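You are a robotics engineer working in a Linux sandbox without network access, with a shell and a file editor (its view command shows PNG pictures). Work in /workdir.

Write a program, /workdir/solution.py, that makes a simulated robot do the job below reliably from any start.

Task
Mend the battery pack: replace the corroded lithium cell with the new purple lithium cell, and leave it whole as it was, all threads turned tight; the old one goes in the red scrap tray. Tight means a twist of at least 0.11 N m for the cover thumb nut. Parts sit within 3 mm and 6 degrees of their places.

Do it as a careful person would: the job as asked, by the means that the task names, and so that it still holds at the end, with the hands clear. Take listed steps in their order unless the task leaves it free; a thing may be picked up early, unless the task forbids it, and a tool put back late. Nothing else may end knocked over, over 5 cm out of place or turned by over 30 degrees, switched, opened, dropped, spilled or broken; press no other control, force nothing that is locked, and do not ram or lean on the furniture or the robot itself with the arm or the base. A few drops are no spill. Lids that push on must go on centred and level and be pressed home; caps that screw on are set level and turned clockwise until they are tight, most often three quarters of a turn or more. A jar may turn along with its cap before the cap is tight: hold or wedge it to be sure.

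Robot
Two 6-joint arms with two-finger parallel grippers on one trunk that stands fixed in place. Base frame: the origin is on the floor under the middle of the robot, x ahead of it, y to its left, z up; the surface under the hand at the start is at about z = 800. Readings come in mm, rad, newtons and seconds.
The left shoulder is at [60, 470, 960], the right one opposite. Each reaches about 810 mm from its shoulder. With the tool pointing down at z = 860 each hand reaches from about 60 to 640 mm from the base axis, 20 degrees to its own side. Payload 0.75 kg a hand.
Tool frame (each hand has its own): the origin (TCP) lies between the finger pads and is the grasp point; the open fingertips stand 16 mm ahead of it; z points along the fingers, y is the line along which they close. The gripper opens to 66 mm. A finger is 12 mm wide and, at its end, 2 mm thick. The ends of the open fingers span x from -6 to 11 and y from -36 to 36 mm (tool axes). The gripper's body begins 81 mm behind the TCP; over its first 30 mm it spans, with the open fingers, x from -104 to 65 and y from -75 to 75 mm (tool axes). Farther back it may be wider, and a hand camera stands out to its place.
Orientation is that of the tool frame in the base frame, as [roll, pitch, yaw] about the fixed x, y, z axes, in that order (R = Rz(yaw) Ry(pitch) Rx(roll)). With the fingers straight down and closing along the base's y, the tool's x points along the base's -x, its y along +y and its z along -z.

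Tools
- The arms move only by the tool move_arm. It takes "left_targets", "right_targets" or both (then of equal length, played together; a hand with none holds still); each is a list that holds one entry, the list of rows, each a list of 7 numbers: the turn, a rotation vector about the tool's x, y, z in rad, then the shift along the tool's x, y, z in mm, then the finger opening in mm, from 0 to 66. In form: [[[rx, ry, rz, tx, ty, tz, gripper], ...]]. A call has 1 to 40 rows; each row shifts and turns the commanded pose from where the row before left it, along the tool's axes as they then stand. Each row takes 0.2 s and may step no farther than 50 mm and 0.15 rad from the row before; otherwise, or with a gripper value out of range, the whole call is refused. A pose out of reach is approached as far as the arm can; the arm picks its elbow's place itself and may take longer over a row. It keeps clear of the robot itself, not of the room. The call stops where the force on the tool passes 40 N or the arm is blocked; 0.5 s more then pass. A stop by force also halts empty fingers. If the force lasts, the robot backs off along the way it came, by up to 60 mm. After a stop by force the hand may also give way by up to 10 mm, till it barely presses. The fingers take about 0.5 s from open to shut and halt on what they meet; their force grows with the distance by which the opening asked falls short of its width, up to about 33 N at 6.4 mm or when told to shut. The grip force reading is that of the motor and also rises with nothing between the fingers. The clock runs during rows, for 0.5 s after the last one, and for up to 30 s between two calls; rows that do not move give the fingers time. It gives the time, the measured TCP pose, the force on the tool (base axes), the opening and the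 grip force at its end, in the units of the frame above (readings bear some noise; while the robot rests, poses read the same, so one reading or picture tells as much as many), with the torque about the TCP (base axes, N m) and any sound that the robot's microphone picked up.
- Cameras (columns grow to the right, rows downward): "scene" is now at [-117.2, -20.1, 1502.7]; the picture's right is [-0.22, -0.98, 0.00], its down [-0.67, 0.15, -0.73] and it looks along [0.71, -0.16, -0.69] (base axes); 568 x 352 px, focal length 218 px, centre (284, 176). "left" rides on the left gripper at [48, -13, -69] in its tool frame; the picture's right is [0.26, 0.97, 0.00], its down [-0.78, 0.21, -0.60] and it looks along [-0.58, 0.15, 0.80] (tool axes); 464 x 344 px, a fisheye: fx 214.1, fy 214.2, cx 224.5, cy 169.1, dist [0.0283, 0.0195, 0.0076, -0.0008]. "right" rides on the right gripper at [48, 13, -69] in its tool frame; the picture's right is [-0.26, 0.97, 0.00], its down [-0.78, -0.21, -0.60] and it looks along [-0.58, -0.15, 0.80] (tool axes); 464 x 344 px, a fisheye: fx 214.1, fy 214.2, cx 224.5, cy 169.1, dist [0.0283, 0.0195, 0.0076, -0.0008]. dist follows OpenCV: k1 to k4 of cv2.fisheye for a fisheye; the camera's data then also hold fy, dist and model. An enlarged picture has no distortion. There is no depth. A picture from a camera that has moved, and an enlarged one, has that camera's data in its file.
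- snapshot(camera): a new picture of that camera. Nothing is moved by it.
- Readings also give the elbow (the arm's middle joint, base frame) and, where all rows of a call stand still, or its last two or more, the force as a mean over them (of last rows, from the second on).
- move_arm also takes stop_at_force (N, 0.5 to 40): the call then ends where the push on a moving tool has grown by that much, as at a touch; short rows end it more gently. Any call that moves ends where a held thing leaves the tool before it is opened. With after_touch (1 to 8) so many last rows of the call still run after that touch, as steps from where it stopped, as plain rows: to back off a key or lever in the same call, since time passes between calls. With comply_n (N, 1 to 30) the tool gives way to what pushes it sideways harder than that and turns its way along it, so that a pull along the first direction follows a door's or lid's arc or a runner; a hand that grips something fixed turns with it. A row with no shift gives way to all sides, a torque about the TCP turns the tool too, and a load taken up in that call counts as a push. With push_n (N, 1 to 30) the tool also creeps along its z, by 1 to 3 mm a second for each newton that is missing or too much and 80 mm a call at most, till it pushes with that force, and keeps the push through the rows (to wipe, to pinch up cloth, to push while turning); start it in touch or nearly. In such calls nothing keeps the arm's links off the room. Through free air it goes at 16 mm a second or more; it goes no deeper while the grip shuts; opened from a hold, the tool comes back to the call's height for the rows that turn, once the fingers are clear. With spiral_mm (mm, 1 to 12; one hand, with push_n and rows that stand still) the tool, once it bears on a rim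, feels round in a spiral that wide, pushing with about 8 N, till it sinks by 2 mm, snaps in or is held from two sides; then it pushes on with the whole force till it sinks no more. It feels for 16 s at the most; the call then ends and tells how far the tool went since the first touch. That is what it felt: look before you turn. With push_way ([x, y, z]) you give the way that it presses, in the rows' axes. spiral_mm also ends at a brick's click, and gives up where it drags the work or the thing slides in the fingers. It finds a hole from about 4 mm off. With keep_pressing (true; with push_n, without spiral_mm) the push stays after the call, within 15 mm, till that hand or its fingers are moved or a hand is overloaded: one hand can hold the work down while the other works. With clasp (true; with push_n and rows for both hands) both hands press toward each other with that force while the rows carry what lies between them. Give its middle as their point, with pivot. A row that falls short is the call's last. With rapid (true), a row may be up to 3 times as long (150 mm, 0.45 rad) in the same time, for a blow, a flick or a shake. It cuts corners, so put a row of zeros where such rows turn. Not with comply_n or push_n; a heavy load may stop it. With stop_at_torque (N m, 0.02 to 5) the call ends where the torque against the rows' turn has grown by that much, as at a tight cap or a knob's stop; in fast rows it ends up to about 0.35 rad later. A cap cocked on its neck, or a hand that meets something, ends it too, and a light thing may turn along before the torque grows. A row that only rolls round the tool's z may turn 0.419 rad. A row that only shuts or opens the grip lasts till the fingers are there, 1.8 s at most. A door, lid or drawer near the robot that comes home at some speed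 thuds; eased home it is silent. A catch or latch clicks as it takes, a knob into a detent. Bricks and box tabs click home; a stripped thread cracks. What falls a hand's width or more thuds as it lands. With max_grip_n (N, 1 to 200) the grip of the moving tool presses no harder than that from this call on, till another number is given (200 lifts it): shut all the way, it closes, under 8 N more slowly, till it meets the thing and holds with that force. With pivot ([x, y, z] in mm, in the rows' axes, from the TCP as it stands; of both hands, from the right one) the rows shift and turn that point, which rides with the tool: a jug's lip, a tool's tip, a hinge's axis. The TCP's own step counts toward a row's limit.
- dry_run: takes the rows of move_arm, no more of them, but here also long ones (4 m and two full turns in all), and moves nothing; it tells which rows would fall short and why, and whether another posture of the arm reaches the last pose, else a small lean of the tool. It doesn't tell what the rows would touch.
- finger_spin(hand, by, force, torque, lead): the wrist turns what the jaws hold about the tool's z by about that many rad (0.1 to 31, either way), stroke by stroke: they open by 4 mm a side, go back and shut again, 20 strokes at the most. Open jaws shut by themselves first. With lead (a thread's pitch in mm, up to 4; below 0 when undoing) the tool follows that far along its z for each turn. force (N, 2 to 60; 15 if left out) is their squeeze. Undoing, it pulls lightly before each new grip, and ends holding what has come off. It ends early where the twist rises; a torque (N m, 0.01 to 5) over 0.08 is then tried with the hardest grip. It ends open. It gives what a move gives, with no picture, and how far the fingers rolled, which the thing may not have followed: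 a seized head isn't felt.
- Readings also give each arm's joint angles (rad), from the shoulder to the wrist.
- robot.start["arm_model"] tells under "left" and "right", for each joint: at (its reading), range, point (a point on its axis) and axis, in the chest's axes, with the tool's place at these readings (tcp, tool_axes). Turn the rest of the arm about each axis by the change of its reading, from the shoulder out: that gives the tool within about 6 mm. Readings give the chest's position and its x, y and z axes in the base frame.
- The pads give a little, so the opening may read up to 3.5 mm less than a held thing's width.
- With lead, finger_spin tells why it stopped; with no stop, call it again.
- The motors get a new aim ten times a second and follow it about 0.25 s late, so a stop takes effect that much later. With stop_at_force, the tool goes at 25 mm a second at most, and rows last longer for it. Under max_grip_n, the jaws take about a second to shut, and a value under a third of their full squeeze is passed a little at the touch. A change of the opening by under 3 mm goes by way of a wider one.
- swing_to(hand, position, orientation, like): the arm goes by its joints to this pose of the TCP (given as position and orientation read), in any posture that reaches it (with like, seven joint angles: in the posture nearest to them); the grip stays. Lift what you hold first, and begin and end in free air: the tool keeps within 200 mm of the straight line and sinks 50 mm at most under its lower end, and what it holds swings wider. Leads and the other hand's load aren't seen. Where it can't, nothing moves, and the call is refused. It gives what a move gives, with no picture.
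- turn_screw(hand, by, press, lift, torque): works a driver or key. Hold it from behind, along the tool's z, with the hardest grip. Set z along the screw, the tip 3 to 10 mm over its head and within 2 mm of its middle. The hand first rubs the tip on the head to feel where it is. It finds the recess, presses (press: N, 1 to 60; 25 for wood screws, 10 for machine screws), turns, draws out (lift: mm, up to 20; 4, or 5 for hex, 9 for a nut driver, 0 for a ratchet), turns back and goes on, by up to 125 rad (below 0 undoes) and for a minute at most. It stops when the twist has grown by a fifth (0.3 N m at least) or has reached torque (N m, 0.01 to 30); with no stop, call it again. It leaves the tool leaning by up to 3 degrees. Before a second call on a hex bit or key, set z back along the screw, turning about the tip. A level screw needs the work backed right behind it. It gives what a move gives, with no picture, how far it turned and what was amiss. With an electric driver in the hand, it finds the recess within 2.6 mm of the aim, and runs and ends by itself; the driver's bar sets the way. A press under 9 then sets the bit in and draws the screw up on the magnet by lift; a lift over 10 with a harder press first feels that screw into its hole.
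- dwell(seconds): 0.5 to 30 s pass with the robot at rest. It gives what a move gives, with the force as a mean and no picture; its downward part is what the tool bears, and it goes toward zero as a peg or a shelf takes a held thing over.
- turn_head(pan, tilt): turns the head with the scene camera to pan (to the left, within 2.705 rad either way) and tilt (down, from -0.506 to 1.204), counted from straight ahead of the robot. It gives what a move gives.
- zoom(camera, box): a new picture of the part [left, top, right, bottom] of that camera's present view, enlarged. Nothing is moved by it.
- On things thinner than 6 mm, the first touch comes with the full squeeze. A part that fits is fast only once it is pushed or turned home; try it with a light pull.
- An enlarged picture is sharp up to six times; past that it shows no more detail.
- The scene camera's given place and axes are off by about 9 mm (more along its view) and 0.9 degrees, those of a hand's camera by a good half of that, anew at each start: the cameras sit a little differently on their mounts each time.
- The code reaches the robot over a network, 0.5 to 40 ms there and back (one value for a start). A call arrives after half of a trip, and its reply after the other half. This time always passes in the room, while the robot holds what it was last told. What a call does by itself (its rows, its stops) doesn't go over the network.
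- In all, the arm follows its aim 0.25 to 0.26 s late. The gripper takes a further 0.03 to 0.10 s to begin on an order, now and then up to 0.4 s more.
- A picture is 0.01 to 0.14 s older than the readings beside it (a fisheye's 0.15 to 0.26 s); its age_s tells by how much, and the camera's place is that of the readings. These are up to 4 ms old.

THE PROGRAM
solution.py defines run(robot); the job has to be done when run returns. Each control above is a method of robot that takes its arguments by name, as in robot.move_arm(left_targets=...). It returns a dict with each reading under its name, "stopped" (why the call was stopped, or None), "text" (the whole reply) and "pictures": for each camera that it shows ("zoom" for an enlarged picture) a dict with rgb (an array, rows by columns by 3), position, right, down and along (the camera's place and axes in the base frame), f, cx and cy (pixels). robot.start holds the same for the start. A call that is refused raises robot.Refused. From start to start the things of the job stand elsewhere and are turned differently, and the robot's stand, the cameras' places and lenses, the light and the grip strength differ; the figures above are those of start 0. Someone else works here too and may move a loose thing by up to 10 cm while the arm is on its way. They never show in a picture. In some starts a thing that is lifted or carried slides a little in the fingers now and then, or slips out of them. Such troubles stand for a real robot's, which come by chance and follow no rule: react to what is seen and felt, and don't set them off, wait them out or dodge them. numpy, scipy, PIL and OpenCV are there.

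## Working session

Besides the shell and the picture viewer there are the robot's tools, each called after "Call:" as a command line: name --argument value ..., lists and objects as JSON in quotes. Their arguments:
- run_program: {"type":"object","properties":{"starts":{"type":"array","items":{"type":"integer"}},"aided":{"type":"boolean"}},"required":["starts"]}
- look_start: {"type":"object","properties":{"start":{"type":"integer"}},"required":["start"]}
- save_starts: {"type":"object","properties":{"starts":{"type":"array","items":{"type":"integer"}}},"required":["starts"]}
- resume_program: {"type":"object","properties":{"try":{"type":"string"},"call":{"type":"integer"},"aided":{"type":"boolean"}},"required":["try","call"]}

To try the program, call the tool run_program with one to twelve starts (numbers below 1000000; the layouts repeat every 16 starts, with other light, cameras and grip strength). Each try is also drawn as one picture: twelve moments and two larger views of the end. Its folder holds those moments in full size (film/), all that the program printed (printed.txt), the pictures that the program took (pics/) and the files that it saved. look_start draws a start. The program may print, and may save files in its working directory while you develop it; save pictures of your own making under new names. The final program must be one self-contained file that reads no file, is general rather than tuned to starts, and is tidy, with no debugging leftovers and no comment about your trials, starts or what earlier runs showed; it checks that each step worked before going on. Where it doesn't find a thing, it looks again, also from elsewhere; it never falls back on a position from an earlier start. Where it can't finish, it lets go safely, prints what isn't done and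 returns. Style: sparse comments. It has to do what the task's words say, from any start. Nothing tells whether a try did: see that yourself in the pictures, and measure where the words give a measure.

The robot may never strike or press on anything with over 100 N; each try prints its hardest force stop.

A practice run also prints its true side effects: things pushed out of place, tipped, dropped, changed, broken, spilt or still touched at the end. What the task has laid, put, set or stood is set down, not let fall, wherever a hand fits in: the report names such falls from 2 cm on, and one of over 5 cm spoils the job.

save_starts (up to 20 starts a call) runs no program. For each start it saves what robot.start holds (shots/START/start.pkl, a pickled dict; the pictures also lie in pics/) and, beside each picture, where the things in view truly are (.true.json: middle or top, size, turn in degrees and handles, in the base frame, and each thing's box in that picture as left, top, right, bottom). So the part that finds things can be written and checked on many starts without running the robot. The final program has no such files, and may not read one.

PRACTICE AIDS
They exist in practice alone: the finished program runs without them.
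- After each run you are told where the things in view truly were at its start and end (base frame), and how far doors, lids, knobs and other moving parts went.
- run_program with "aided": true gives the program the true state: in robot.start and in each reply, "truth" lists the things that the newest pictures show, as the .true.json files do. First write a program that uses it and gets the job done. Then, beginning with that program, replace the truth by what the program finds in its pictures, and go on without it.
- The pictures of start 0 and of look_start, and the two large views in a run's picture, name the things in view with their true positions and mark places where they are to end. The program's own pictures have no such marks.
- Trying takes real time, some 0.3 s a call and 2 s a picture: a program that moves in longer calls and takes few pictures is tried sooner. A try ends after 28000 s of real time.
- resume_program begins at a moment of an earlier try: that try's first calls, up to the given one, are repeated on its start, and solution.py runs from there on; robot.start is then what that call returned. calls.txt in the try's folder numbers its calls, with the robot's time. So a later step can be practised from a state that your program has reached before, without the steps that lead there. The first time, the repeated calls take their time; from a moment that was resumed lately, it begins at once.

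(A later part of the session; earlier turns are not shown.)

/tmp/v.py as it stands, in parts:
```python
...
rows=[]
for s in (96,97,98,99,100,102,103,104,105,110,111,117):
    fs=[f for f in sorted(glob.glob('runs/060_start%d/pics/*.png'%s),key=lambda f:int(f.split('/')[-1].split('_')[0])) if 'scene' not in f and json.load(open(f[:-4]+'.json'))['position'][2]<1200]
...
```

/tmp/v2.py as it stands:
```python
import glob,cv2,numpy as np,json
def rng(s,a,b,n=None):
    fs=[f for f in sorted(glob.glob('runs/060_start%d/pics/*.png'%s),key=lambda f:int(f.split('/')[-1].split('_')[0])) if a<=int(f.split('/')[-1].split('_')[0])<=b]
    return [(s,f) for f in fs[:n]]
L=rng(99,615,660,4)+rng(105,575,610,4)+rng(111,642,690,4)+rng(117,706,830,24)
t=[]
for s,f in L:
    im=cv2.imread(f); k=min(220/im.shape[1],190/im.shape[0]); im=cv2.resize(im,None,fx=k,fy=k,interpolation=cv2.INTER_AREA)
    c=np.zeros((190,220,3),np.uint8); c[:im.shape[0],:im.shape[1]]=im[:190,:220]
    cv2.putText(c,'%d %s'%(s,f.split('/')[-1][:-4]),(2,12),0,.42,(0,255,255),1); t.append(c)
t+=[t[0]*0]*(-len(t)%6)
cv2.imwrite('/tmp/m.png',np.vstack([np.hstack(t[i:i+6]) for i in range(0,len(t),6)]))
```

Call:
run_program --starts '[112,113,114,115,116,118,119,120,121,124,125,126]' --aided false

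```text
start 112: the program ran to its end; ended at 1262 s after 1151 calls; force stops 0; side effects: none; picture: runs/062_start112/film.png
truly, at the start (base frame, mm): battery case middle [356.0, 79.0, 849.0], turned -86.0 degrees; purple lithium cell middle [330.0, -83.0, 832.0], turned 130.0 degrees; orange battery cover middle [356.0, 79.0, 865.0], turned -86.0 degrees; cover thumb nut middle [353.0, 125.0, 894.0], turned -86.0 degrees; cover thumb nut middle [360.0, 32.0, 894.0], turned -86.0 degrees; red scrap tray top [421.0, -153.0, 804.0], turned -9.0 degrees; purple spare board middle [495.0, 295.0, 804.0], turned -113.0 degrees; silver rechargeable cell middle [540.0, 330.0, 807.0], turned 169.0 degrees; pliers middle [581.0, 229.0, 807.0], turned 2.0 degrees; red scrap tray middle [421.0, -153.0, 812.0], turned -9.0 degrees; blue rechargeable cell middle [570.0, 330.0, 807.0], turned 174.0 degrees; parts scale middle [610.0, 130.0, 809.0], turned -90.0 degrees; green rechargeable cell middle [600.0, 330.0, 807.0], turned -180.0 degrees; flux pen middle [604.0, 387.0, 807.0], turned -97.0 degrees; circuit board with a cold joint middle [550.0, 470.0, 806.0], turned -84.0 degrees; steel parts dish middle [570.0, -100.0, 821.0], turned -90.0 degrees
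truly, at the end (base frame, mm): battery case middle [356.0, 79.0, 849.0], turned -86.0 degrees; orange battery cover middle [356.0, 79.0, 865.0], turned -85.0 degrees; cover thumb nut middle [353.0, 126.0, 894.0], turned 64.0 degrees; cover thumb nut middle [360.0, 33.0, 894.0], turned 114.0 degrees; corroded lithium cell middle [422.0, -152.0, 836.0], turned -87.0 degrees; red scrap tray top [423.0, -152.0, 804.0], turned -9.0 degrees; purple spare board middle [495.0, 295.0, 804.0], turned -113.0 degrees; wing nut middle [508.0, 535.0, 807.0], turned -50.0 degrees; silver rechargeable cell middle [540.0, 330.0, 807.0], turned 169.0 degrees; red scrap tray middle [423.0, -152.0, 812.0], turned -9.0 degrees; circuit board with a cold joint middle [550.0, 470.0, 806.0], turned -84.0 degrees; blue rechargeable cell middle [570.0, 330.0, 807.0], turned 174.0 degrees; green rechargeable cell middle [600.0, 330.0, 807.0], turned -180.0 degrees; brass wool tip cleaner middle [560.0, 585.0, 814.0], turned -90.0 degrees
truly, parts that move: parts scale tare button slides from 0 (shut) to 2 (open) mm: -0 at the start, -0 to -0 on the way, -0 at the end; top drawer unit drawer slides from 0 (shut) to 455 (open) mm: 0 at the start, 0 to 0 on the way, 0 at the end
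done

start 113: the program ran to its end; ended at 1316 s after 1187 calls; force stops 0; side effects: none; picture: runs/062_start113/film.png
truly, at the start (base frame, mm): battery case middle [414.0, 64.0, 849.0], turned -45.0 degrees; purple lithium cell middle [510.0, -42.0, 832.0], turned 21.0 degrees; orange battery cover middle [414.0, 64.0, 865.0], turned -45.0 degrees; cover thumb nut middle [381.0, 98.0, 894.0], turned -45.0 degrees; cover thumb nut middle [447.0, 31.0, 894.0], turned -45.0 degrees; red scrap tray top [410.0, -65.0, 804.0], turned -90.0 degrees; red scrap tray middle [410.0, -65.0, 812.0], turned -90.0 degrees; parts scale tare button middle [624.0, 175.0, 819.0], slid to -0.0 (shut 0.0, open 2.0); steel parts dish middle [670.0, 0.0, 821.0], turned -90.0 degrees; purple spare board middle [595.0, 395.0, 804.0], turned -113.0 degrees; parts scale middle [710.0, 230.0, 809.0], turned -90.0 degrees
truly, at the end (base frame, mm): battery case middle [413.0, 65.0, 849.0], turned -46.0 degrees; orange battery cover middle [414.0, 64.0, 865.0], turned -46.0 degrees; cover thumb nut middle [381.0, 99.0, 894.0], turned 107.0 degrees; cover thumb nut middle [446.0, 31.0, 894.0], turned -79.0 degrees; corroded lithium cell middle [409.0, -69.0, 836.0], turned -48.0 degrees; red scrap tray top [411.0, -66.0, 804.0], turned -90.0 degrees; purple spare board middle [595.0, 395.0, 804.0], turned -113.0 degrees
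truly, parts that move: parts scale tare button slides from 0 (shut) to 2 (open) mm: -0 at the start, -0 to -0 on the way, -0 at the end; top drawer unit drawer slides from 0 (shut) to 455 (open) mm: 0 at the start, 0 to 0 on the way, 0 at the end; charger spring contact slides from 0 (shut) to 4 (open) mm: -0 at the start, -0 to -0 on the way, -0 at the end
done

start 114: the program ran to its end; ended at 1253 s after 1137 calls; force stops 0; side effects: none; picture: runs/062_start114/film.png
truly, at the start (base frame, mm): battery case middle [417.0, 147.0, 849.0], turned -126.0 degrees; purple lithium cell middle [450.0, 44.0, 832.0], turned -66.0 degrees; orange battery cover middle [417.0, 147.0, 865.0], turned -126.0 degrees; cover thumb nut middle [445.0, 185.0, 894.0], turned -126.0 degrees; cover thumb nut middle [390.0, 109.0, 894.0], turned -126.0 degrees; red scrap tray top [410.0, -65.0, 804.0], turned -90.0 degrees; red scrap tray middle [410.0, -65.0, 812.0], turned -90.0 degrees; parts scale tare button middle [624.0, 175.0, 819.0], slid to -0.0 (shut 0.0, open 2.0); purple spare board middle [595.0, 395.0, 804.0], turned -113.0 degrees; pliers middle [681.0, 328.0, 807.0], turned 2.0 degrees
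truly, at the end (base frame, mm): battery case middle [405.0, 154.0, 849.0], turned -134.0 degrees; blue contact board middle [405.0, 153.0, 878.0], turned -134.0 degrees; orange battery cover middle [405.0, 153.0, 865.0], turned -134.0 degrees; cover thumb nut middle [438.0, 187.0, 894.0], turned -92.0 degrees; cover thumb nut middle [372.0, 120.0, 894.0], turned 161.0 degrees; corroded lithium cell middle [408.0, -69.0, 836.0], turned -78.0 degrees; red scrap tray top [411.0, -66.0, 804.0], turned -90.0 degrees; purple spare board middle [595.0, 395.0, 804.0], turned -113.0 degrees
truly, parts that move: parts scale tare button slides from 0 (shut) to 2 (open) mm: -0 at the start, -0 to -0 on the way, -0 at the end; top drawer unit drawer slides from 0 (shut) to 455 (open) mm: 0 at the start, 0 to 0 on the way, 0 at the end
taking off the contact board: the contact board left the fingers
done

start 115: the program ran to its end; ended at 1300 s after 1180 calls; force stops 0; side effects: none; picture: runs/062_start115/film.png
truly, at the start (base frame, mm): battery case middle [480.0, 101.0, 849.0], turned -71.0 degrees; purple lithium cell middle [485.0, -22.0, 832.0], turned 144.0 degrees; orange battery cover middle [480.0, 101.0, 865.0], turned -71.0 degrees; cover thumb nut middle [465.0, 145.0, 894.0], turned -71.0 degrees; cover thumb nut middle [494.0, 56.0, 894.0], turned -71.0 degrees; red scrap tray top [348.0, -66.0, 804.0], turned 34.0 degrees; red scrap tray middle [348.0, -66.0, 812.0], turned 34.0 degrees; steel parts dish middle [620.0, -50.0, 821.0], turned -90.0 degrees; parts scale tare button middle [574.0, 125.0, 819.0], slid to -0.0 (shut 0.0, open 2.0); purple spare board middle [545.0, 345.0, 804.0], turned -113.0 degrees; pliers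 middle [631.0, 279.0, 807.0], turned 2.0 degrees; parts scale middle [660.0, 180.0, 809.0], turned -90.0 degrees; silver rechargeable cell middle [590.0, 380.0, 807.0], turned 169.0 degrees
truly, at the end (base frame, mm): battery case middle [480.0, 104.0, 849.0], turned -72.0 degrees; orange battery cover middle [480.0, 103.0, 865.0], turned -71.0 degrees; cover thumb nut middle [465.0, 149.0, 894.0], turned 73.0 degrees; cover thumb nut middle [494.0, 59.0, 894.0], turned -89.0 degrees; corroded lithium cell middle [348.0, -67.0, 836.0], turned -73.0 degrees; red scrap tray top [348.0, -67.0, 804.0], turned 33.0 degrees; purple spare board middle [545.0, 345.0, 804.0], turned -113.0 degrees; red scrap tray middle [348.0, -67.0, 812.0], turned 33.0 degrees; silver rechargeable cell middle [590.0, 380.0, 807.0], turned 169.0 degrees; wing nut middle [558.0, 585.0, 807.0], turned -50.0 degrees; circuit board with a cold joint middle [600.0, 520.0, 806.0], turned -84.0 degrees
truly, parts that move: parts scale tare button slides from 0 (shut) to 2 (open) mm: -0 at the start, -0 to -0 on the way, -0 at the end; charger spring contact slides from 0 (shut) to 4 (open) mm: -0 at the start, -0 to -0 on the way, -0 at the end; top drawer unit drawer slides from 0 (shut) to 455 (open) mm: 0 at the start, 0 to 0 on the way, 0 at the end
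done

start 116: the program ran to its end; ended at 1355 s after 1195 calls; force stops 0; side effects: none; picture: runs/062_start116/film.png
truly, at the start (base frame, mm): battery case middle [419.0, -77.0, 849.0], turned -99.0 degrees; purple lithium cell middle [388.0, -175.0, 832.0], turned -150.0 degrees; orange battery cover middle [419.0, -77.0, 865.0], turned -99.0 degrees; cover thumb nut middle [426.0, -31.0, 894.0], turned -99.0 degrees; cover thumb nut middle [412.0, -124.0, 894.0], turned -99.0 degrees; red scrap tray top [310.0, -165.0, 804.0], turned -90.0 degrees; parts scale tare button middle [524.0, 75.0, 819.0], slid to -0.0 (shut 0.0, open 2.0); red scrap tray middle [310.0, -165.0, 812.0], turned -90.0 degrees; parts scale middle [610.0, 130.0, 809.0], turned -90.0 degrees; pliers middle [581.0, 229.0, 807.0], turned 2.0 degrees; purple spare board middle [495.0, 295.0, 804.0], turned -113.0 degrees; steel parts dish middle [570.0, -100.0, 821.0], turned -90.0 degrees; silver rechargeable cell middle [540.0, 330.0, 807.0], turned 169.0 degrees; blue rechargeable cell middle [570.0, 330.0, 807.0], turned 174.0 degrees; green rechargeable cell middle [600.0, 330.0, 807.0], turned 180.0 degrees
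truly, at the end (base frame, mm): battery case middle [418.0, -77.0, 849.0], turned -99.0 degrees; purple lithium cell middle [418.0, -77.0, 838.0], turned -156.0 degrees; orange battery cover middle [418.0, -78.0, 865.0], turned -99.0 degrees; cover thumb nut middle [426.0, -31.0, 894.0], turned 22.0 degrees; cover thumb nut middle [410.0, -123.0, 894.0], turned -115.0 degrees; corroded lithium cell middle [312.0, -159.0, 836.0], turned -70.0 degrees; red scrap tray top [311.0, -163.0, 804.0], turned -90.0 degrees; red scrap tray middle [311.0, -163.0, 812.0], turned -90.0 degrees; purple spare board middle [495.0, 295.0, 804.0], turned -113.0 degrees; silver rechargeable cell middle [540.0, 330.0, 807.0], turned 169.0 degrees; wing nut middle [508.0, 535.0, 807.0], turned -50.0 degrees; circuit board with a cold joint middle [550.0, 470.0, 806.0], turned -84.0 degrees; blue rechargeable cell middle [570.0, 330.0, 807.0], turned 174.0 degrees; green rechargeable cell middle [600.0, 330.0, 807.0], turned 180.0 degrees; brass wool tip cleaner middle [560.0, 585.0, 814.0], turned -90.0 degrees; flux pen middle [604.0, 387.0, 807.0], turned -97.0 degrees
truly, parts that move: parts scale tare button slides from 0 (shut) to 2 (open) mm: -0 at the start, -0 to -0 on the way, -0 at the end
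done

start 118: the program ran to its end; ended at 1281 s after 1128 calls; force stops 0; side effects: none; picture: runs/062_start118/film.png
truly, at the start (base frame, mm): battery case middle [291.0, 28.0, 849.0], turned -80.0 degrees; purple lithium cell middle [389.0, -114.0, 832.0], turned 85.0 degrees; orange battery cover middle [291.0, 28.0, 865.0], turned -80.0 degrees; cover thumb nut middle [283.0, 75.0, 894.0], turned -80.0 degrees; cover thumb nut middle [299.0, -18.0, 894.0], turned -80.0 degrees; red scrap tray top [292.0, -115.0, 804.0], turned -21.0 degrees; red scrap tray middle [292.0, -115.0, 812.0], turned -21.0 degrees; parts scale tare button middle [524.0, 75.0, 819.0], slid to -0.0 (shut 0.0, open 2.0); purple spare board middle [495.0, 295.0, 804.0], turned -113.0 degrees; pliers middle [581.0, 229.0, 807.0], turned 2.0 degrees; parts scale middle [610.0, 130.0, 809.0], turned -90.0 degrees; silver rechargeable cell middle [540.0, 330.0, 807.0], turned 169.0 degrees; blue rechargeable cell middle [570.0, 330.0, 807.0], turned 174.0 degrees; steel parts dish middle [570.0, -100.0, 821.0], turned -90.0 degrees; green rechargeable cell middle [600.0, 330.0, 807.0], turned 180.0 degrees; flux pen middle [604.0, 387.0, 807.0], turned -97.0 degrees
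truly, at the end (base frame, mm): battery case middle [291.0, 30.0, 849.0], turned -81.0 degrees; orange battery cover middle [290.0, 29.0, 865.0], turned -81.0 degrees; cover thumb nut middle [283.0, 76.0, 894.0], turned 100.0 degrees; cover thumb nut middle [298.0, -17.0, 894.0], turned -115.0 degrees; corroded lithium cell middle [291.0, -118.0, 836.0], turned -58.0 degrees; red scrap tray top [293.0, -117.0, 804.0], turned -21.0 degrees; purple spare board middle [495.0, 295.0, 804.0], turned -113.0 degrees; red scrap tray middle [293.0, -117.0, 812.0], turned -21.0 degrees; silver rechargeable cell middle [540.0, 330.0, 807.0], turned 169.0 degrees; wing nut middle [508.0, 535.0, 807.0], turned -50.0 degrees; circuit board with a cold joint middle [550.0, 470.0, 806.0], turned -84.0 degrees; blue rechargeable cell middle [570.0, 330.0, 807.0], turned 174.0 degrees; green rechargeable cell middle [600.0, 330.0, 807.0], turned 180.0 degrees; pliers middle [581.0, 229.0, 807.0], turned 2.0 degrees; flux pen middle [604.0, 387.0, 807.0], turned -97.0 degrees; brass wool tip cleaner middle [560.0, 585.0, 814.0], turned -90.0 degrees
truly, parts that move: parts scale tare button slides from 0 (shut) to 2 (open) mm: -0 at the start, -0 to -0 on the way, -0 at the end; top drawer unit drawer slides from 0 (shut) to 455 (open) mm: 0 at the start, 0 to 0 on the way, 0 at the end
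putting back the contact board: the contact board is not where it was
done

start 119: the program ran to its end; ended at 1377 s after 1237 calls; force stops 0; side effects: none; picture: runs/062_start119/film.png
truly, at the start (base frame, mm): battery case middle [289.0, 10.0, 849.0], turned -80.0 degrees; purple lithium cell middle [441.0, -70.0, 832.0], turned 52.0 degrees; orange battery cover middle [289.0, 10.0, 865.0], turned -80.0 degrees; cover thumb nut middle [281.0, 56.0, 894.0], turned -80.0 degrees; cover thumb nut middle [297.0, -36.0, 894.0], turned -80.0 degrees; red scrap tray top [414.0, -226.0, 804.0], turned 24.0 degrees; red scrap tray middle [414.0, -226.0, 812.0], turned 24.0 degrees; purple spare board middle [495.0, 195.0, 804.0], turned -113.0 degrees; silver rechargeable cell middle [540.0, 230.0, 807.0], turned 169.0 degrees; pliers middle [581.0, 129.0, 807.0], turned 2.0 degrees; blue rechargeable cell middle [570.0, 230.0, 807.0], turned 174.0 degrees; steel parts dish middle [570.0, -200.0, 821.0], turned -90.0 degrees; parts scale middle [610.0, 30.0, 809.0], turned -90.0 degrees; green rechargeable cell middle [600.0, 230.0, 807.0], turned -180.0 degrees; flux pen middle [604.0, 287.0, 807.0], turned -97.0 degrees; circuit board with a cold joint middle [550.0, 370.0, 806.0], turned -84.0 degrees
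truly, at the end (base frame, mm): battery case middle [289.0, 12.0, 849.0], turned -82.0 degrees; orange battery cover middle [290.0, 11.0, 865.0], turned -82.0 degrees; cover thumb nut middle [282.0, 58.0, 894.0], turned 52.0 degrees; cover thumb nut middle [296.0, -35.0, 894.0], turned 145.0 degrees; corroded lithium cell middle [414.0, -227.0, 836.0], turned -18.0 degrees; red scrap tray top [414.0, -226.0, 804.0], turned 24.0 degrees; red scrap tray middle [414.0, -226.0, 812.0], turned 24.0 degrees; wing nut middle [508.0, 435.0, 807.0], turned -50.0 degrees; large nut middle [488.0, 510.0, 803.0], turned -90.0 degrees; large washer middle [503.0, 475.0, 801.0], turned -10.0 degrees; circuit board with a cold joint middle [550.0, 370.0, 806.0], turned -84.0 degrees; purple spare board middle [495.0, 195.0, 804.0], turned -113.0 degrees; brass wool tip cleaner middle [560.0, 485.0, 814.0], turned -90.0 degrees; silver rechargeable cell middle [540.0, 230.0, 807.0], turned 169.0 degrees
truly, parts that move: parts scale tare button slides from 0 (shut) to 2 (open) mm: -0 at the start, -0 to -0 on the way, -0 at the end; charger spring contact slides from 0 (shut) to 4 (open) mm: -0 at the start, -0 to -0 on the way, -0 at the end
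done

start 120: the program ran to its end; ended at 1684 s after 1529 calls; force stops 0; side effects: none; picture: runs/062_start120/film.png
truly, at the start (base frame, mm): battery case middle [369.0, 48.0, 849.0], turned -110.0 degrees; purple lithium cell middle [462.0, 64.0, 832.0], turned 10.0 degrees; orange battery cover middle [369.0, 48.0, 865.0], turned -110.0 degrees; cover thumb nut middle [384.0, 92.0, 894.0], turned -110.0 degrees; cover thumb nut middle [353.0, 3.0, 894.0], turned -110.0 degrees; red scrap tray top [310.0, -165.0, 804.0], turned -90.0 degrees; red scrap tray middle [310.0, -165.0, 812.0], turned -90.0 degrees; steel parts dish middle [570.0, -100.0, 821.0], turned -90.0 degrees; purple spare board middle [495.0, 295.0, 804.0], turned -113.0 degrees; pliers middle [581.0, 229.0, 807.0], turned 2.0 degrees; silver rechargeable cell middle [540.0, 330.0, 807.0], turned 169.0 degrees; parts scale middle [610.0, 130.0, 809.0], turned -90.0 degrees; blue rechargeable cell middle [570.0, 330.0, 807.0], turned 174.0 degrees; green rechargeable cell middle [600.0, 330.0, 807.0], turned 180.0 degrees
truly, at the end (base frame, mm): battery case middle [353.0, 56.0, 849.0], turned -126.0 degrees; blue contact board middle [353.0, 56.0, 878.0], turned -126.0 degrees; orange battery cover middle [353.0, 55.0, 865.0], turned -126.0 degrees; cover thumb nut middle [381.0, 94.0, 894.0], turned 60.0 degrees; cover thumb nut middle [325.0, 18.0, 894.0], turned 119.0 degrees; corroded lithium cell middle [309.0, -163.0, 836.0], turned -91.0 degrees; red scrap tray top [310.0, -165.0, 804.0], turned -90.0 degrees; red scrap tray middle [310.0, -165.0, 812.0], turned -90.0 degrees; purple spare board middle [495.0, 295.0, 804.0], turned -113.0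 degrees; wing nut middle [508.0, 535.0, 807.0], turned -50.0 degrees; silver rechargeable cell middle [540.0, 330.0, 807.0], turned 169.0 degrees; circuit board with a cold joint middle [550.0, 470.0, 806.0], turned -84.0 degrees; blue rechargeable cell middle [570.0, 330.0, 807.0], turned 174.0 degrees; green rechargeable cell middle [600.0, 330.0, 807.0], turned 180.0 degrees; brass wool tip cleaner middle [560.0, 585.0, 814.0], turned -90.0 degrees; flux pen middle [604.0, 387.0, 807.0], turned -97.0 degrees
truly, parts that move: parts scale tare button slides from 0 (shut) to 2 (open) mm: -0 at the start, -0 to -0 on the way, -0 at the end; top drawer unit drawer slides from 0 (shut) to 455 (open) mm: 0 at the start, 0 to 0 on the way, 0 at the end
putting back the cover: the cover does not go into its place
putting back the cover: the cover does not go into its place
done

start 121: the program ran to its end; ended at 1231 s after 1127 calls; force stops 0; side effects: none; picture: runs/062_start121/film.png
truly, at the start (base frame, mm): battery case middle [318.0, 51.0, 849.0], turned -57.0 degrees; purple lithium cell middle [383.0, -41.0, 832.0], turned 142.0 degrees; orange battery cover middle [318.0, 51.0, 865.0], turned -57.0 degrees; cover thumb nut middle [292.0, 91.0, 894.0], turned -57.0 degrees; cover thumb nut middle [343.0, 12.0, 894.0], turned -57.0 degrees; red scrap tray top [362.0, -148.0, 804.0], turned 91.0 degrees; red scrap tray middle [362.0, -148.0, 812.0], turned 91.0 degrees; purple spare board middle [495.0, 295.0, 804.0], turned -113.0 degrees; pliers middle [581.0, 229.0, 807.0], turned 2.0 degrees; silver rechargeable cell middle [540.0, 330.0, 807.0], turned 169.0 degrees; blue rechargeable cell middle [570.0, 330.0, 807.0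], turned 174.0 degrees; parts scale middle [610.0, 130.0, 809.0], turned -90.0 degrees; steel parts dish middle [570.0, -100.0, 821.0], turned -90.0 degrees; green rechargeable cell middle [600.0, 330.0, 807.0], turned 180.0 degrees; flux pen middle [604.0, 387.0, 807.0], turned -97.0 degrees; circuit board with a cold joint middle [550.0, 470.0, 806.0], turned -84.0 degrees
truly, at the end (base frame, mm): battery case middle [303.0, 63.0, 849.0], turned -70.0 degrees; blue contact board middle [302.0, 63.0, 878.0], turned -70.0 degrees; orange battery cover middle [304.0, 63.0, 865.0], turned -70.0 degrees; cover thumb nut middle [287.0, 108.0, 894.0], turned 86.0 degrees; cover thumb nut middle [318.0, 19.0, 894.0], turned -73.0 degrees; corroded lithium cell middle [362.0, -149.0, 836.0], turned -85.0 degrees; red scrap tray top [362.0, -148.0, 804.0], turned 91.0 degrees; purple spare board middle [495.0, 295.0, 804.0], turned -113.0 degrees; red scrap tray middle [362.0, -148.0, 812.0], turned 91.0 degrees; wing nut middle [508.0, 535.0, 807.0], turned -50.0 degrees; silver rechargeable cell middle [540.0, 330.0, 807.0], turned 169.0 degrees; circuit board with a cold joint middle [550.0, 470.0, 806.0], turned -84.0 degrees; blue rechargeable cell middle [570.0, 330.0, 807.0], turned 174.0 degrees; green rechargeable cell middle [600.0, 330.0, 807.0], turned 180.0 degrees; brass wool tip cleaner middle [560.0, 585.0, 814.0], turned -90.0 degrees; flux pen middle [604.0, 387.0, 807.0], turned -97.0 degrees
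truly, parts that move: parts scale tare button slides from 0 (shut) to 2 (open) mm: -0 at the start, -0 to -0 on the way, -0 at the end; top drawer unit drawer slides from 0 (shut) to 455 (open) mm: 0 at the start, 0 to 0 on the way, 0 at the end; charger spring contact slides from 0 (shut) to 4 (open) mm: -0 at the start, -0 to -0 on the way, -0 at the end
done

start 124: the program ran to its end; ended at 1143 s after 1051 calls; force stops 0; side effects: none; picture: runs/062_start124/film.png
truly, at the start (base frame, mm): battery case middle [322.0, 161.0, 849.0], turned -95.0 degrees; purple lithium cell middle [413.0, 71.0, 832.0], turned 27.0 degrees; orange battery cover middle [322.0, 161.0, 865.0], turned -95.0 degrees; cover thumb nut middle [326.0, 208.0, 894.0], turned -95.0 degrees; cover thumb nut middle [318.0, 114.0, 894.0], turned -95.0 degrees; red scrap tray top [319.0, -94.0, 804.0], turned 25.0 degrees; red scrap tray middle [319.0, -94.0, 812.0], turned 25.0 degrees; parts scale tare button middle [524.0, 75.0, 819.0], slid to -0.0 (shut 0.0, open 2.0); steel parts dish middle [570.0, -100.0, 821.0], turned -90.0 degrees; purple spare board middle [495.0, 295.0, 804.0], turned -113.0 degrees; parts scale middle [610.0, 130.0, 809.0], turned -90.0 degrees; silver rechargeable cell middle [540.0, 330.0, 807.0], turned 169.0 degrees; pliers middle [581.0, 229.0, 807.0], turned 2.0 degrees; blue rechargeable cell middle [570.0, 330.0, 807.0], turned 174.0 degrees
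truly, at the end (base frame, mm): battery case middle [322.0, 171.0, 849.0], turned -105.0 degrees; blue contact board middle [322.0, 171.0, 878.0], turned -105.0 degrees; orange battery cover middle [321.0, 171.0, 865.0], turned -105.0 degrees; cover thumb nut middle [334.0, 217.0, 894.0], turned 65.0 degrees; cover thumb nut middle [310.0, 126.0, 894.0], turned -153.0 degrees; corroded lithium cell middle [318.0, -97.0, 836.0], turned -137.0 degrees; red scrap tray top [320.0, -95.0, 804.0], turned 25.0 degrees; purple spare board middle [495.0, 295.0, 804.0], turned -113.0 degrees; red scrap tray middle [320.0, -95.0, 812.0], turned 25.0 degrees; wing nut middle [508.0, 535.0, 807.0], turned -50.0 degrees; silver rechargeable cell middle [540.0, 330.0, 807.0], turned 169.0 degrees; circuit board with a cold joint middle [550.0, 470.0, 806.0], turned -84.0 degrees; blue rechargeable cell middle [570.0, 330.0, 807.0], turned 174.0 degrees
truly, parts that move: parts scale tare button slides from 0 (shut) to 2 (open) mm: -0 at the start, -0 to -0 on the way, -0 at the end; top drawer unit drawer slides from 0 (shut) to 455 (open) mm: 0 at the start, 0 to 0 on the way, 0 at the end; charger spring contact slides from 0 (shut) to 4 (open) mm: -0 at the start, -0 to -0 on the way, -0 at the end
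done

start 125: the program ran to its end; ended at 1302 s after 1203 calls; force stops 0; side effects: none; picture: runs/062_start125/film.png
truly, at the start (base frame, mm): battery case middle [447.0, 149.0, 849.0], turned -45.0 degrees; purple lithium cell middle [497.0, -59.0, 832.0], turned 101.0 degrees; orange battery cover middle [447.0, 149.0, 865.0], turned -45.0 degrees; cover thumb nut middle [414.0, 183.0, 894.0], turned -45.0 degrees; red scrap tray top [383.0, -60.0, 804.0], turned 120.0 degrees; red scrap tray middle [383.0, -60.0, 812.0], turned 120.0 degrees; steel parts dish middle [620.0, -100.0, 821.0], turned -90.0 degrees; purple spare board middle [545.0, 295.0, 804.0], turned -113.0 degrees; parts scale middle [660.0, 130.0, 809.0], turned -90.0 degrees; silver rechargeable cell middle [590.0, 330.0, 807.0], turned 169.0 degrees; pliers middle [631.0, 228.0, 807.0], turned 2.0 degrees
truly, at the end (base frame, mm): battery case middle [446.0, 150.0, 849.0], turned -46.0 degrees; orange battery cover middle [446.0, 149.0, 865.0], turned -45.0 degrees; cover thumb nut middle [413.0, 183.0, 894.0], turned 114.0 degrees; cover thumb nut middle [479.0, 116.0, 894.0], turned -52.0 degrees; corroded lithium cell middle [380.0, -61.0, 836.0], turned -79.0 degrees; red scrap tray top [383.0, -60.0, 804.0], turned 120.0 degrees; purple spare board middle [545.0, 295.0, 804.0], turned -113.0 degrees; wing nut middle [558.0, 535.0, 807.0], turned -50.0 degrees; silver rechargeable cell middle [590.0, 330.0, 807.0], turned 169.0 degrees; large washer middle [553.0, 575.0, 801.0], turned -10.0 degrees; circuit board with a cold joint middle [600.0, 470.0, 806.0], turned -84.0 degrees; red scrap tray middle [383.0, -60.0, 812.0], turned 120.0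 degrees
truly, parts that move: parts scale tare button slides from 0 (shut) to 2 (open) mm: -0 at the start, -0 to -0 on the way, -0 at the end; charger spring contact slides from 0 (shut) to 4 (open) mm: -0 at the start, -0 to -0 on the way, -0 at the end; top drawer unit drawer slides from 0 (shut) to 455 (open) mm: 0 at the start, 0 to 0 on the way, 0 at the end; fume fan switch turns from -10 (shut) to 10 (open) degrees: -10 at the start, -10 to -10 on the way, -10 at the end
done

start 126: the program ran to its end; ended at 1353 s after 1201 calls; force stops 0; side effects: none; picture: runs/062_start126/film.png
truly, at the start (base frame, mm): battery case middle [429.0, -8.0, 849.0], turned -88.0 degrees; purple lithium cell middle [344.0, -122.0, 832.0], turned 130.0 degrees; orange battery cover middle [429.0, -8.0, 865.0], turned -88.0 degrees; cover thumb nut middle [427.0, 39.0, 894.0], turned -88.0 degrees; cover thumb nut middle [431.0, -55.0, 894.0], turned -88.0 degrees; red scrap tray top [433.0, -183.0, 804.0], turned 15.0 degrees; parts scale tare button middle [574.0, 25.0, 819.0], slid to -0.0 (shut 0.0, open 2.0); red scrap tray middle [433.0, -183.0, 812.0], turned 15.0 degrees; purple spare board middle [545.0, 245.0, 804.0], turned -113.0 degrees; pliers middle [631.0, 178.0, 807.0], turned 2.0 degrees; parts scale middle [660.0, 80.0, 809.0], turned -90.0 degrees; silver rechargeable cell middle [590.0, 280.0, 807.0], turned 169.0 degrees; blue rechargeable cell middle [620.0, 280.0, 807.0], turned 174.0 degrees; steel parts dish middle [620.0, -150.0, 821.0], turned -90.0 degrees; green rechargeable cell middle [650.0, 280.0, 807.0], turned 180.0 degrees
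truly, at the end (base frame, mm): battery case middle [433.0, -8.0, 849.0], turned -88.0 degrees; orange battery cover middle [433.0, -9.0, 865.0], turned -87.0 degrees; cover thumb nut middle [431.0, 39.0, 894.0], turned 58.0 degrees; cover thumb nut middle [435.0, -55.0, 894.0], turned 168.0 degrees; corroded lithium cell middle [434.0, -183.0, 836.0], turned -88.0 degrees; red scrap tray top [433.0, -183.0, 804.0], turned 15.0 degrees; red scrap tray middle [433.0, -183.0, 812.0], turned 15.0 degrees; wing nut middle [558.0, 485.0, 807.0], turned -50.0 degrees; purple spare board middle [545.0, 245.0, 804.0], turned -113.0 degrees; large nut middle [538.0, 560.0, 803.0], turned -90.0 degrees; large washer middle [553.0, 525.0, 801.0], turned -10.0 degrees
truly, parts that move: parts scale tare button slides from 0 (shut) to 2 (open) mm: -0 at the start, -0 to -0 on the way, -0 at the end; charger spring contact slides from 0 (shut) to 4 (open) mm: -0 at the start, -0 to -0 on the way, -0 at the end; top drawer unit drawer slides from 0 (shut) to 455 (open) mm: 0 at the start, 0 to 0 on the way, 0 at the end
done
```

```bash
cd /workdir && sed -e 's/(96,97,98,99,100,102,103,104,105,110,111,117)/(112,113,114,115,116,118,119,120,121,124,125,126)/; s/060_start/062_start/' /tmp/v.py > /tmp/v2.py && python3 /tmp/v2.py; for s in 114 118 120; do echo $s; cat runs/062_start$s/printed.txt; done; ls runs/062_start120/film
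```

```text
114
taking off the contact board: the contact board left the fingers
done
118
putting back the contact board: the contact board is not where it was
done
120
putting back the cover: the cover does not go into its place
putting back the cover: the cover does not go into its place
done
00_0s.png
01_46s.png
02_97s.png
03_157s.png
04_241s.png
05_380s.png
06_610s.png
07_754s.png
08_928s.png
09_1142s.png
10_1406s.png
11_1684s.png
```

View /tmp/m.png

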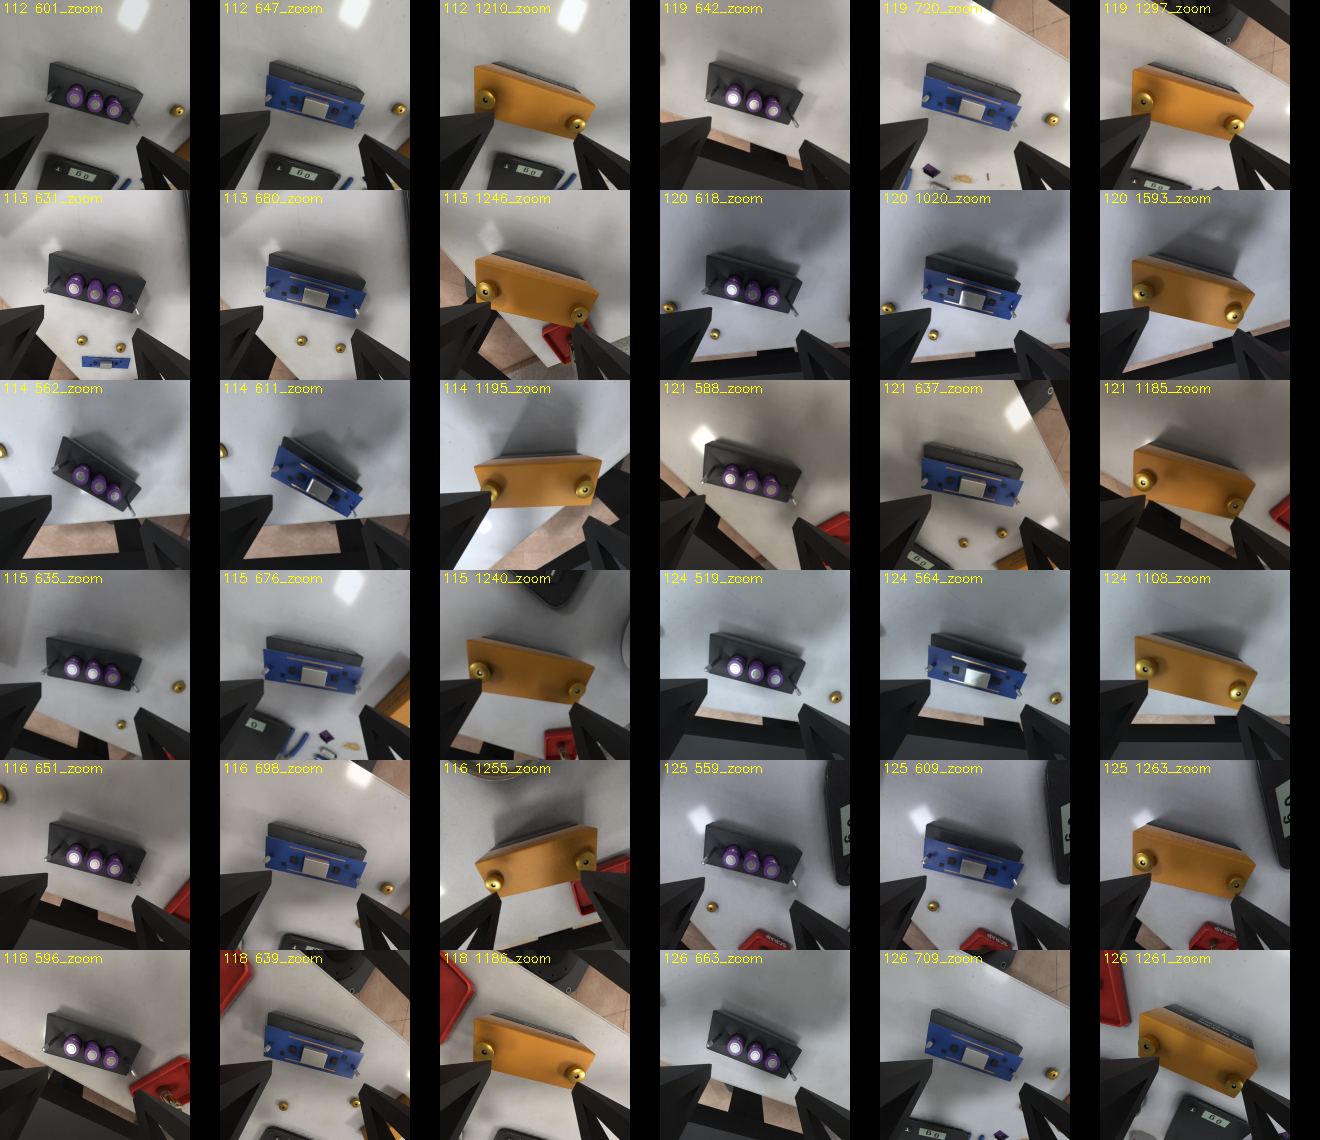

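```bash
cd /workdir && python3 - <<'E'
import glob,cv2,numpy as np,json
def tile(f,w=260,h=200):
    im=cv2.imread(f); k=min(w/im.shape[1],h/im.shape[0]); im=cv2.resize(im,None,fx=k,fy=k,interpolation=cv2.INTER_AREA)
    c=np.zeros((h,w,3),np.uint8); c[:im.shape[0],:im.shape[1]]=im[:h,:w]
    cv2.putText(c,f.split('/')[1][9:]+' '+f.split('/')[-1][:-4],(2,12),0,.42,(0,255,255),1); return c
num=lambda f:int(f.split('/')[-1].split('_')[0])
A=[f for f in sorted(glob.glob('runs/062_start114/pics/*.png'),key=num) if 300<num(f)<420]
B=[f for f in sorted(glob.glob('runs/062_start120/pics/*.png'),key=num) if 660<num(f)<1090]
print([num(f) for f in A]); print([num(f) for f in B])
fs=A[:15]+[B[i] for i in np.linspace(0,len(B)-1,15).astype(int)]
T=[tile(f) for f in fs]
while len(T)%5: T.append(T[0]*0)
cv2.imwrite('/tmp/m.png',np.vstack([np.hstack(T[i:i+5]) for i in range(0,len(T),5)]))
E
```

```text
[304, 316, 320, 323, 328, 339, 350, 354, 357, 362, 378, 382, 385, 388, 392, 396, 400, 410]
[662, 666, 669, 673, 676, 680, 696, 698, 711, 714, 725, 727, 741, 745, 762, 764, 782, 785, 799, 801, 813, 816, 827, 840, 844, 847, 851, 854, 858, 870, 873, 890, 892, 903, 905, 917, 920, 932, 934, 945, 947, 967, 970, 986, 988, 998, 1012, 1017, 1020, 1024, 1027, 1031, 1042, 1045, 1063, 1065, 1077, 1079]
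```

View /tmp/m.png

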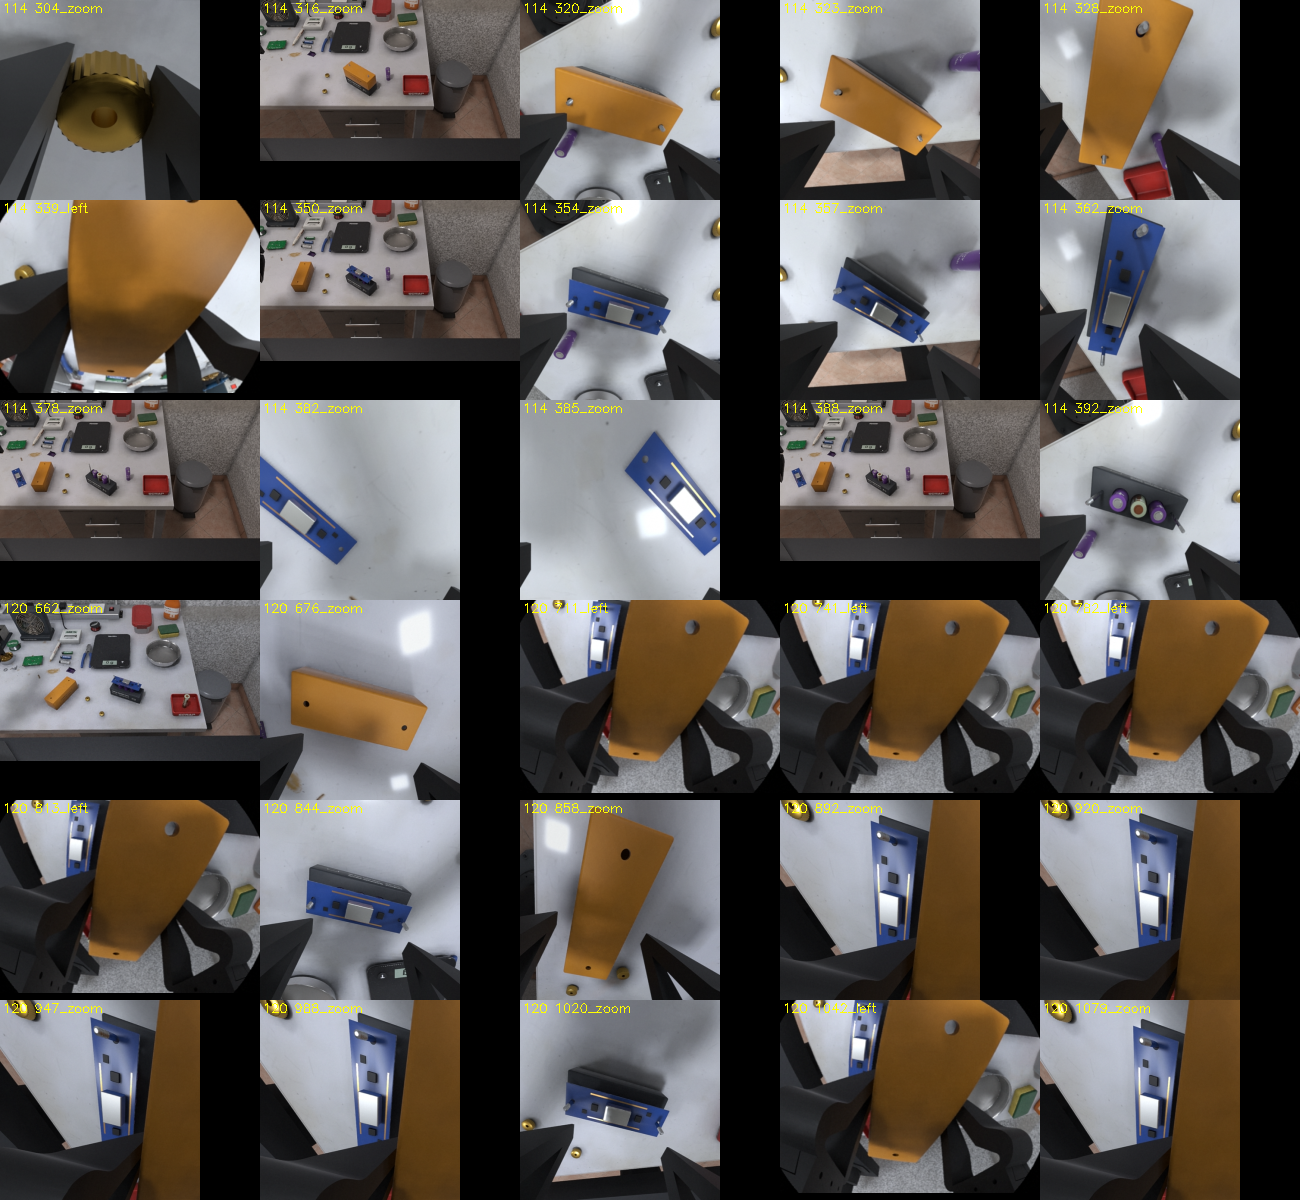

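View /workdir/runs/062_start120/film.png

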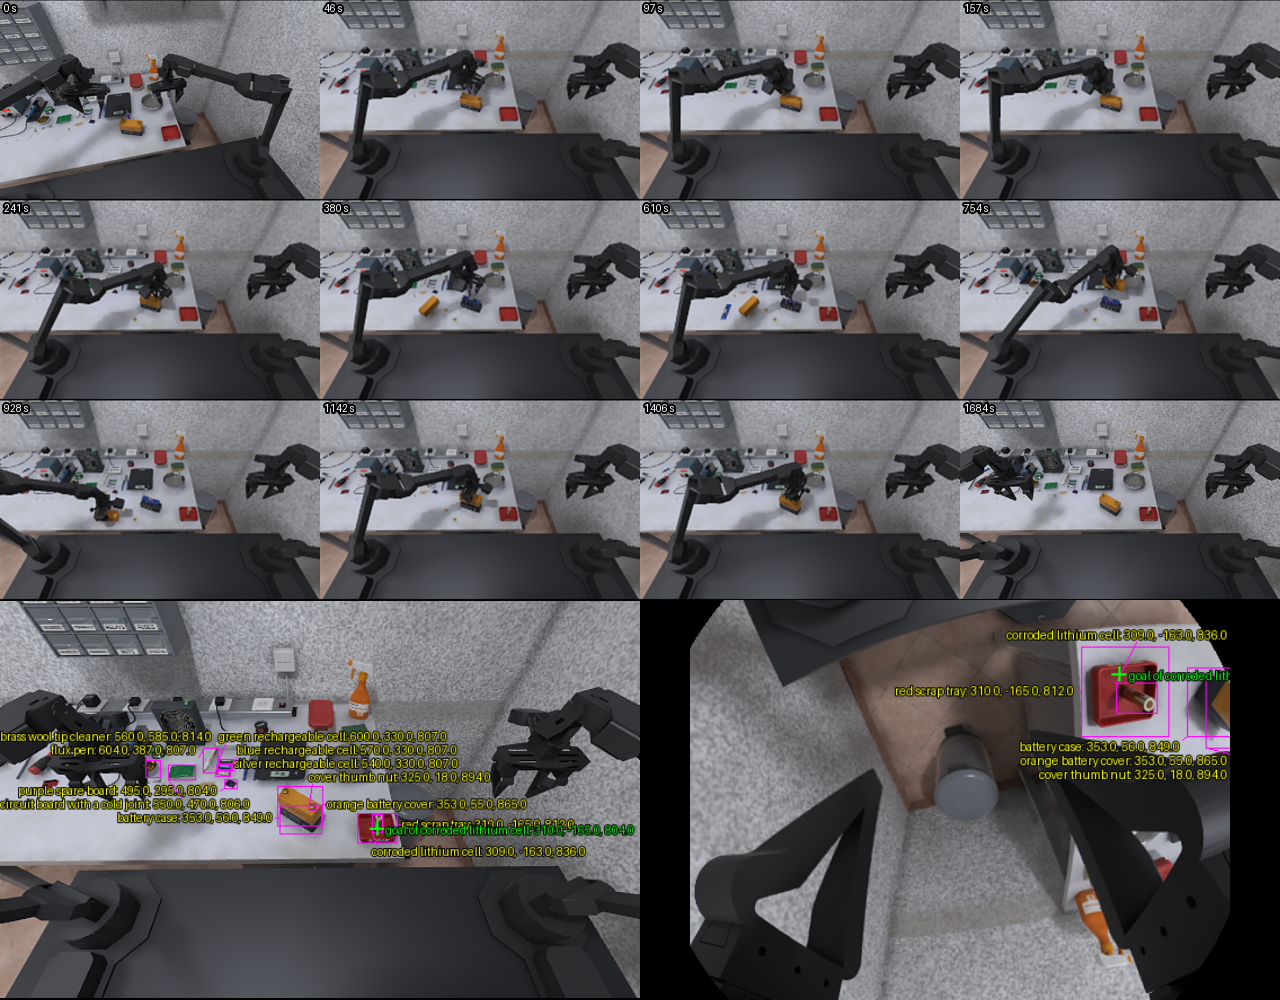

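```bash
cd /workdir && cmp solution.py old/final_062.py && cmp solution.py runs/062_start126/solution.py && echo "same as the file that ran"; grep -n "^import\|^from" solution.py; grep -n -i "truth\|\.pkl\|imwrite\|imread\|trial\|#dev\|debug" solution.py; grep -n "print(" solution.py
```

```text
same as the file that ran
2:import copy
3:from functools import partial
4:from itertools import chain
6:import cv2
7:import numpy as np
8:from scipy.ndimage import binary_fill_holes, map_coordinates, maximum_filter1d
9:from scipy.spatial.transform import Rotation
847:    def footprint(self, thing):
854:        return cv2.dilate(self.footprint(thing).astype(np.uint8), np.ones((size, size))) > 0
861:            grid = np.maximum(grid, self.footprint(thing) * np.float32(thing.top - BENCH))
871:            free = free & ~self.footprint(thing)
929:            if thing.pose is None or bench.clear[bench.footprint(thing)].mean() > 0.5:
1124:            room = np.minimum(room, cv2.distanceTransform(~bench.footprint(self.pack) * np.uint8(1),
1870:            print(f'{name}: {trouble}')
1887:                print('not done:', ', '.join(name for name, _ in steps[k:]))
1889:        print('done')
```

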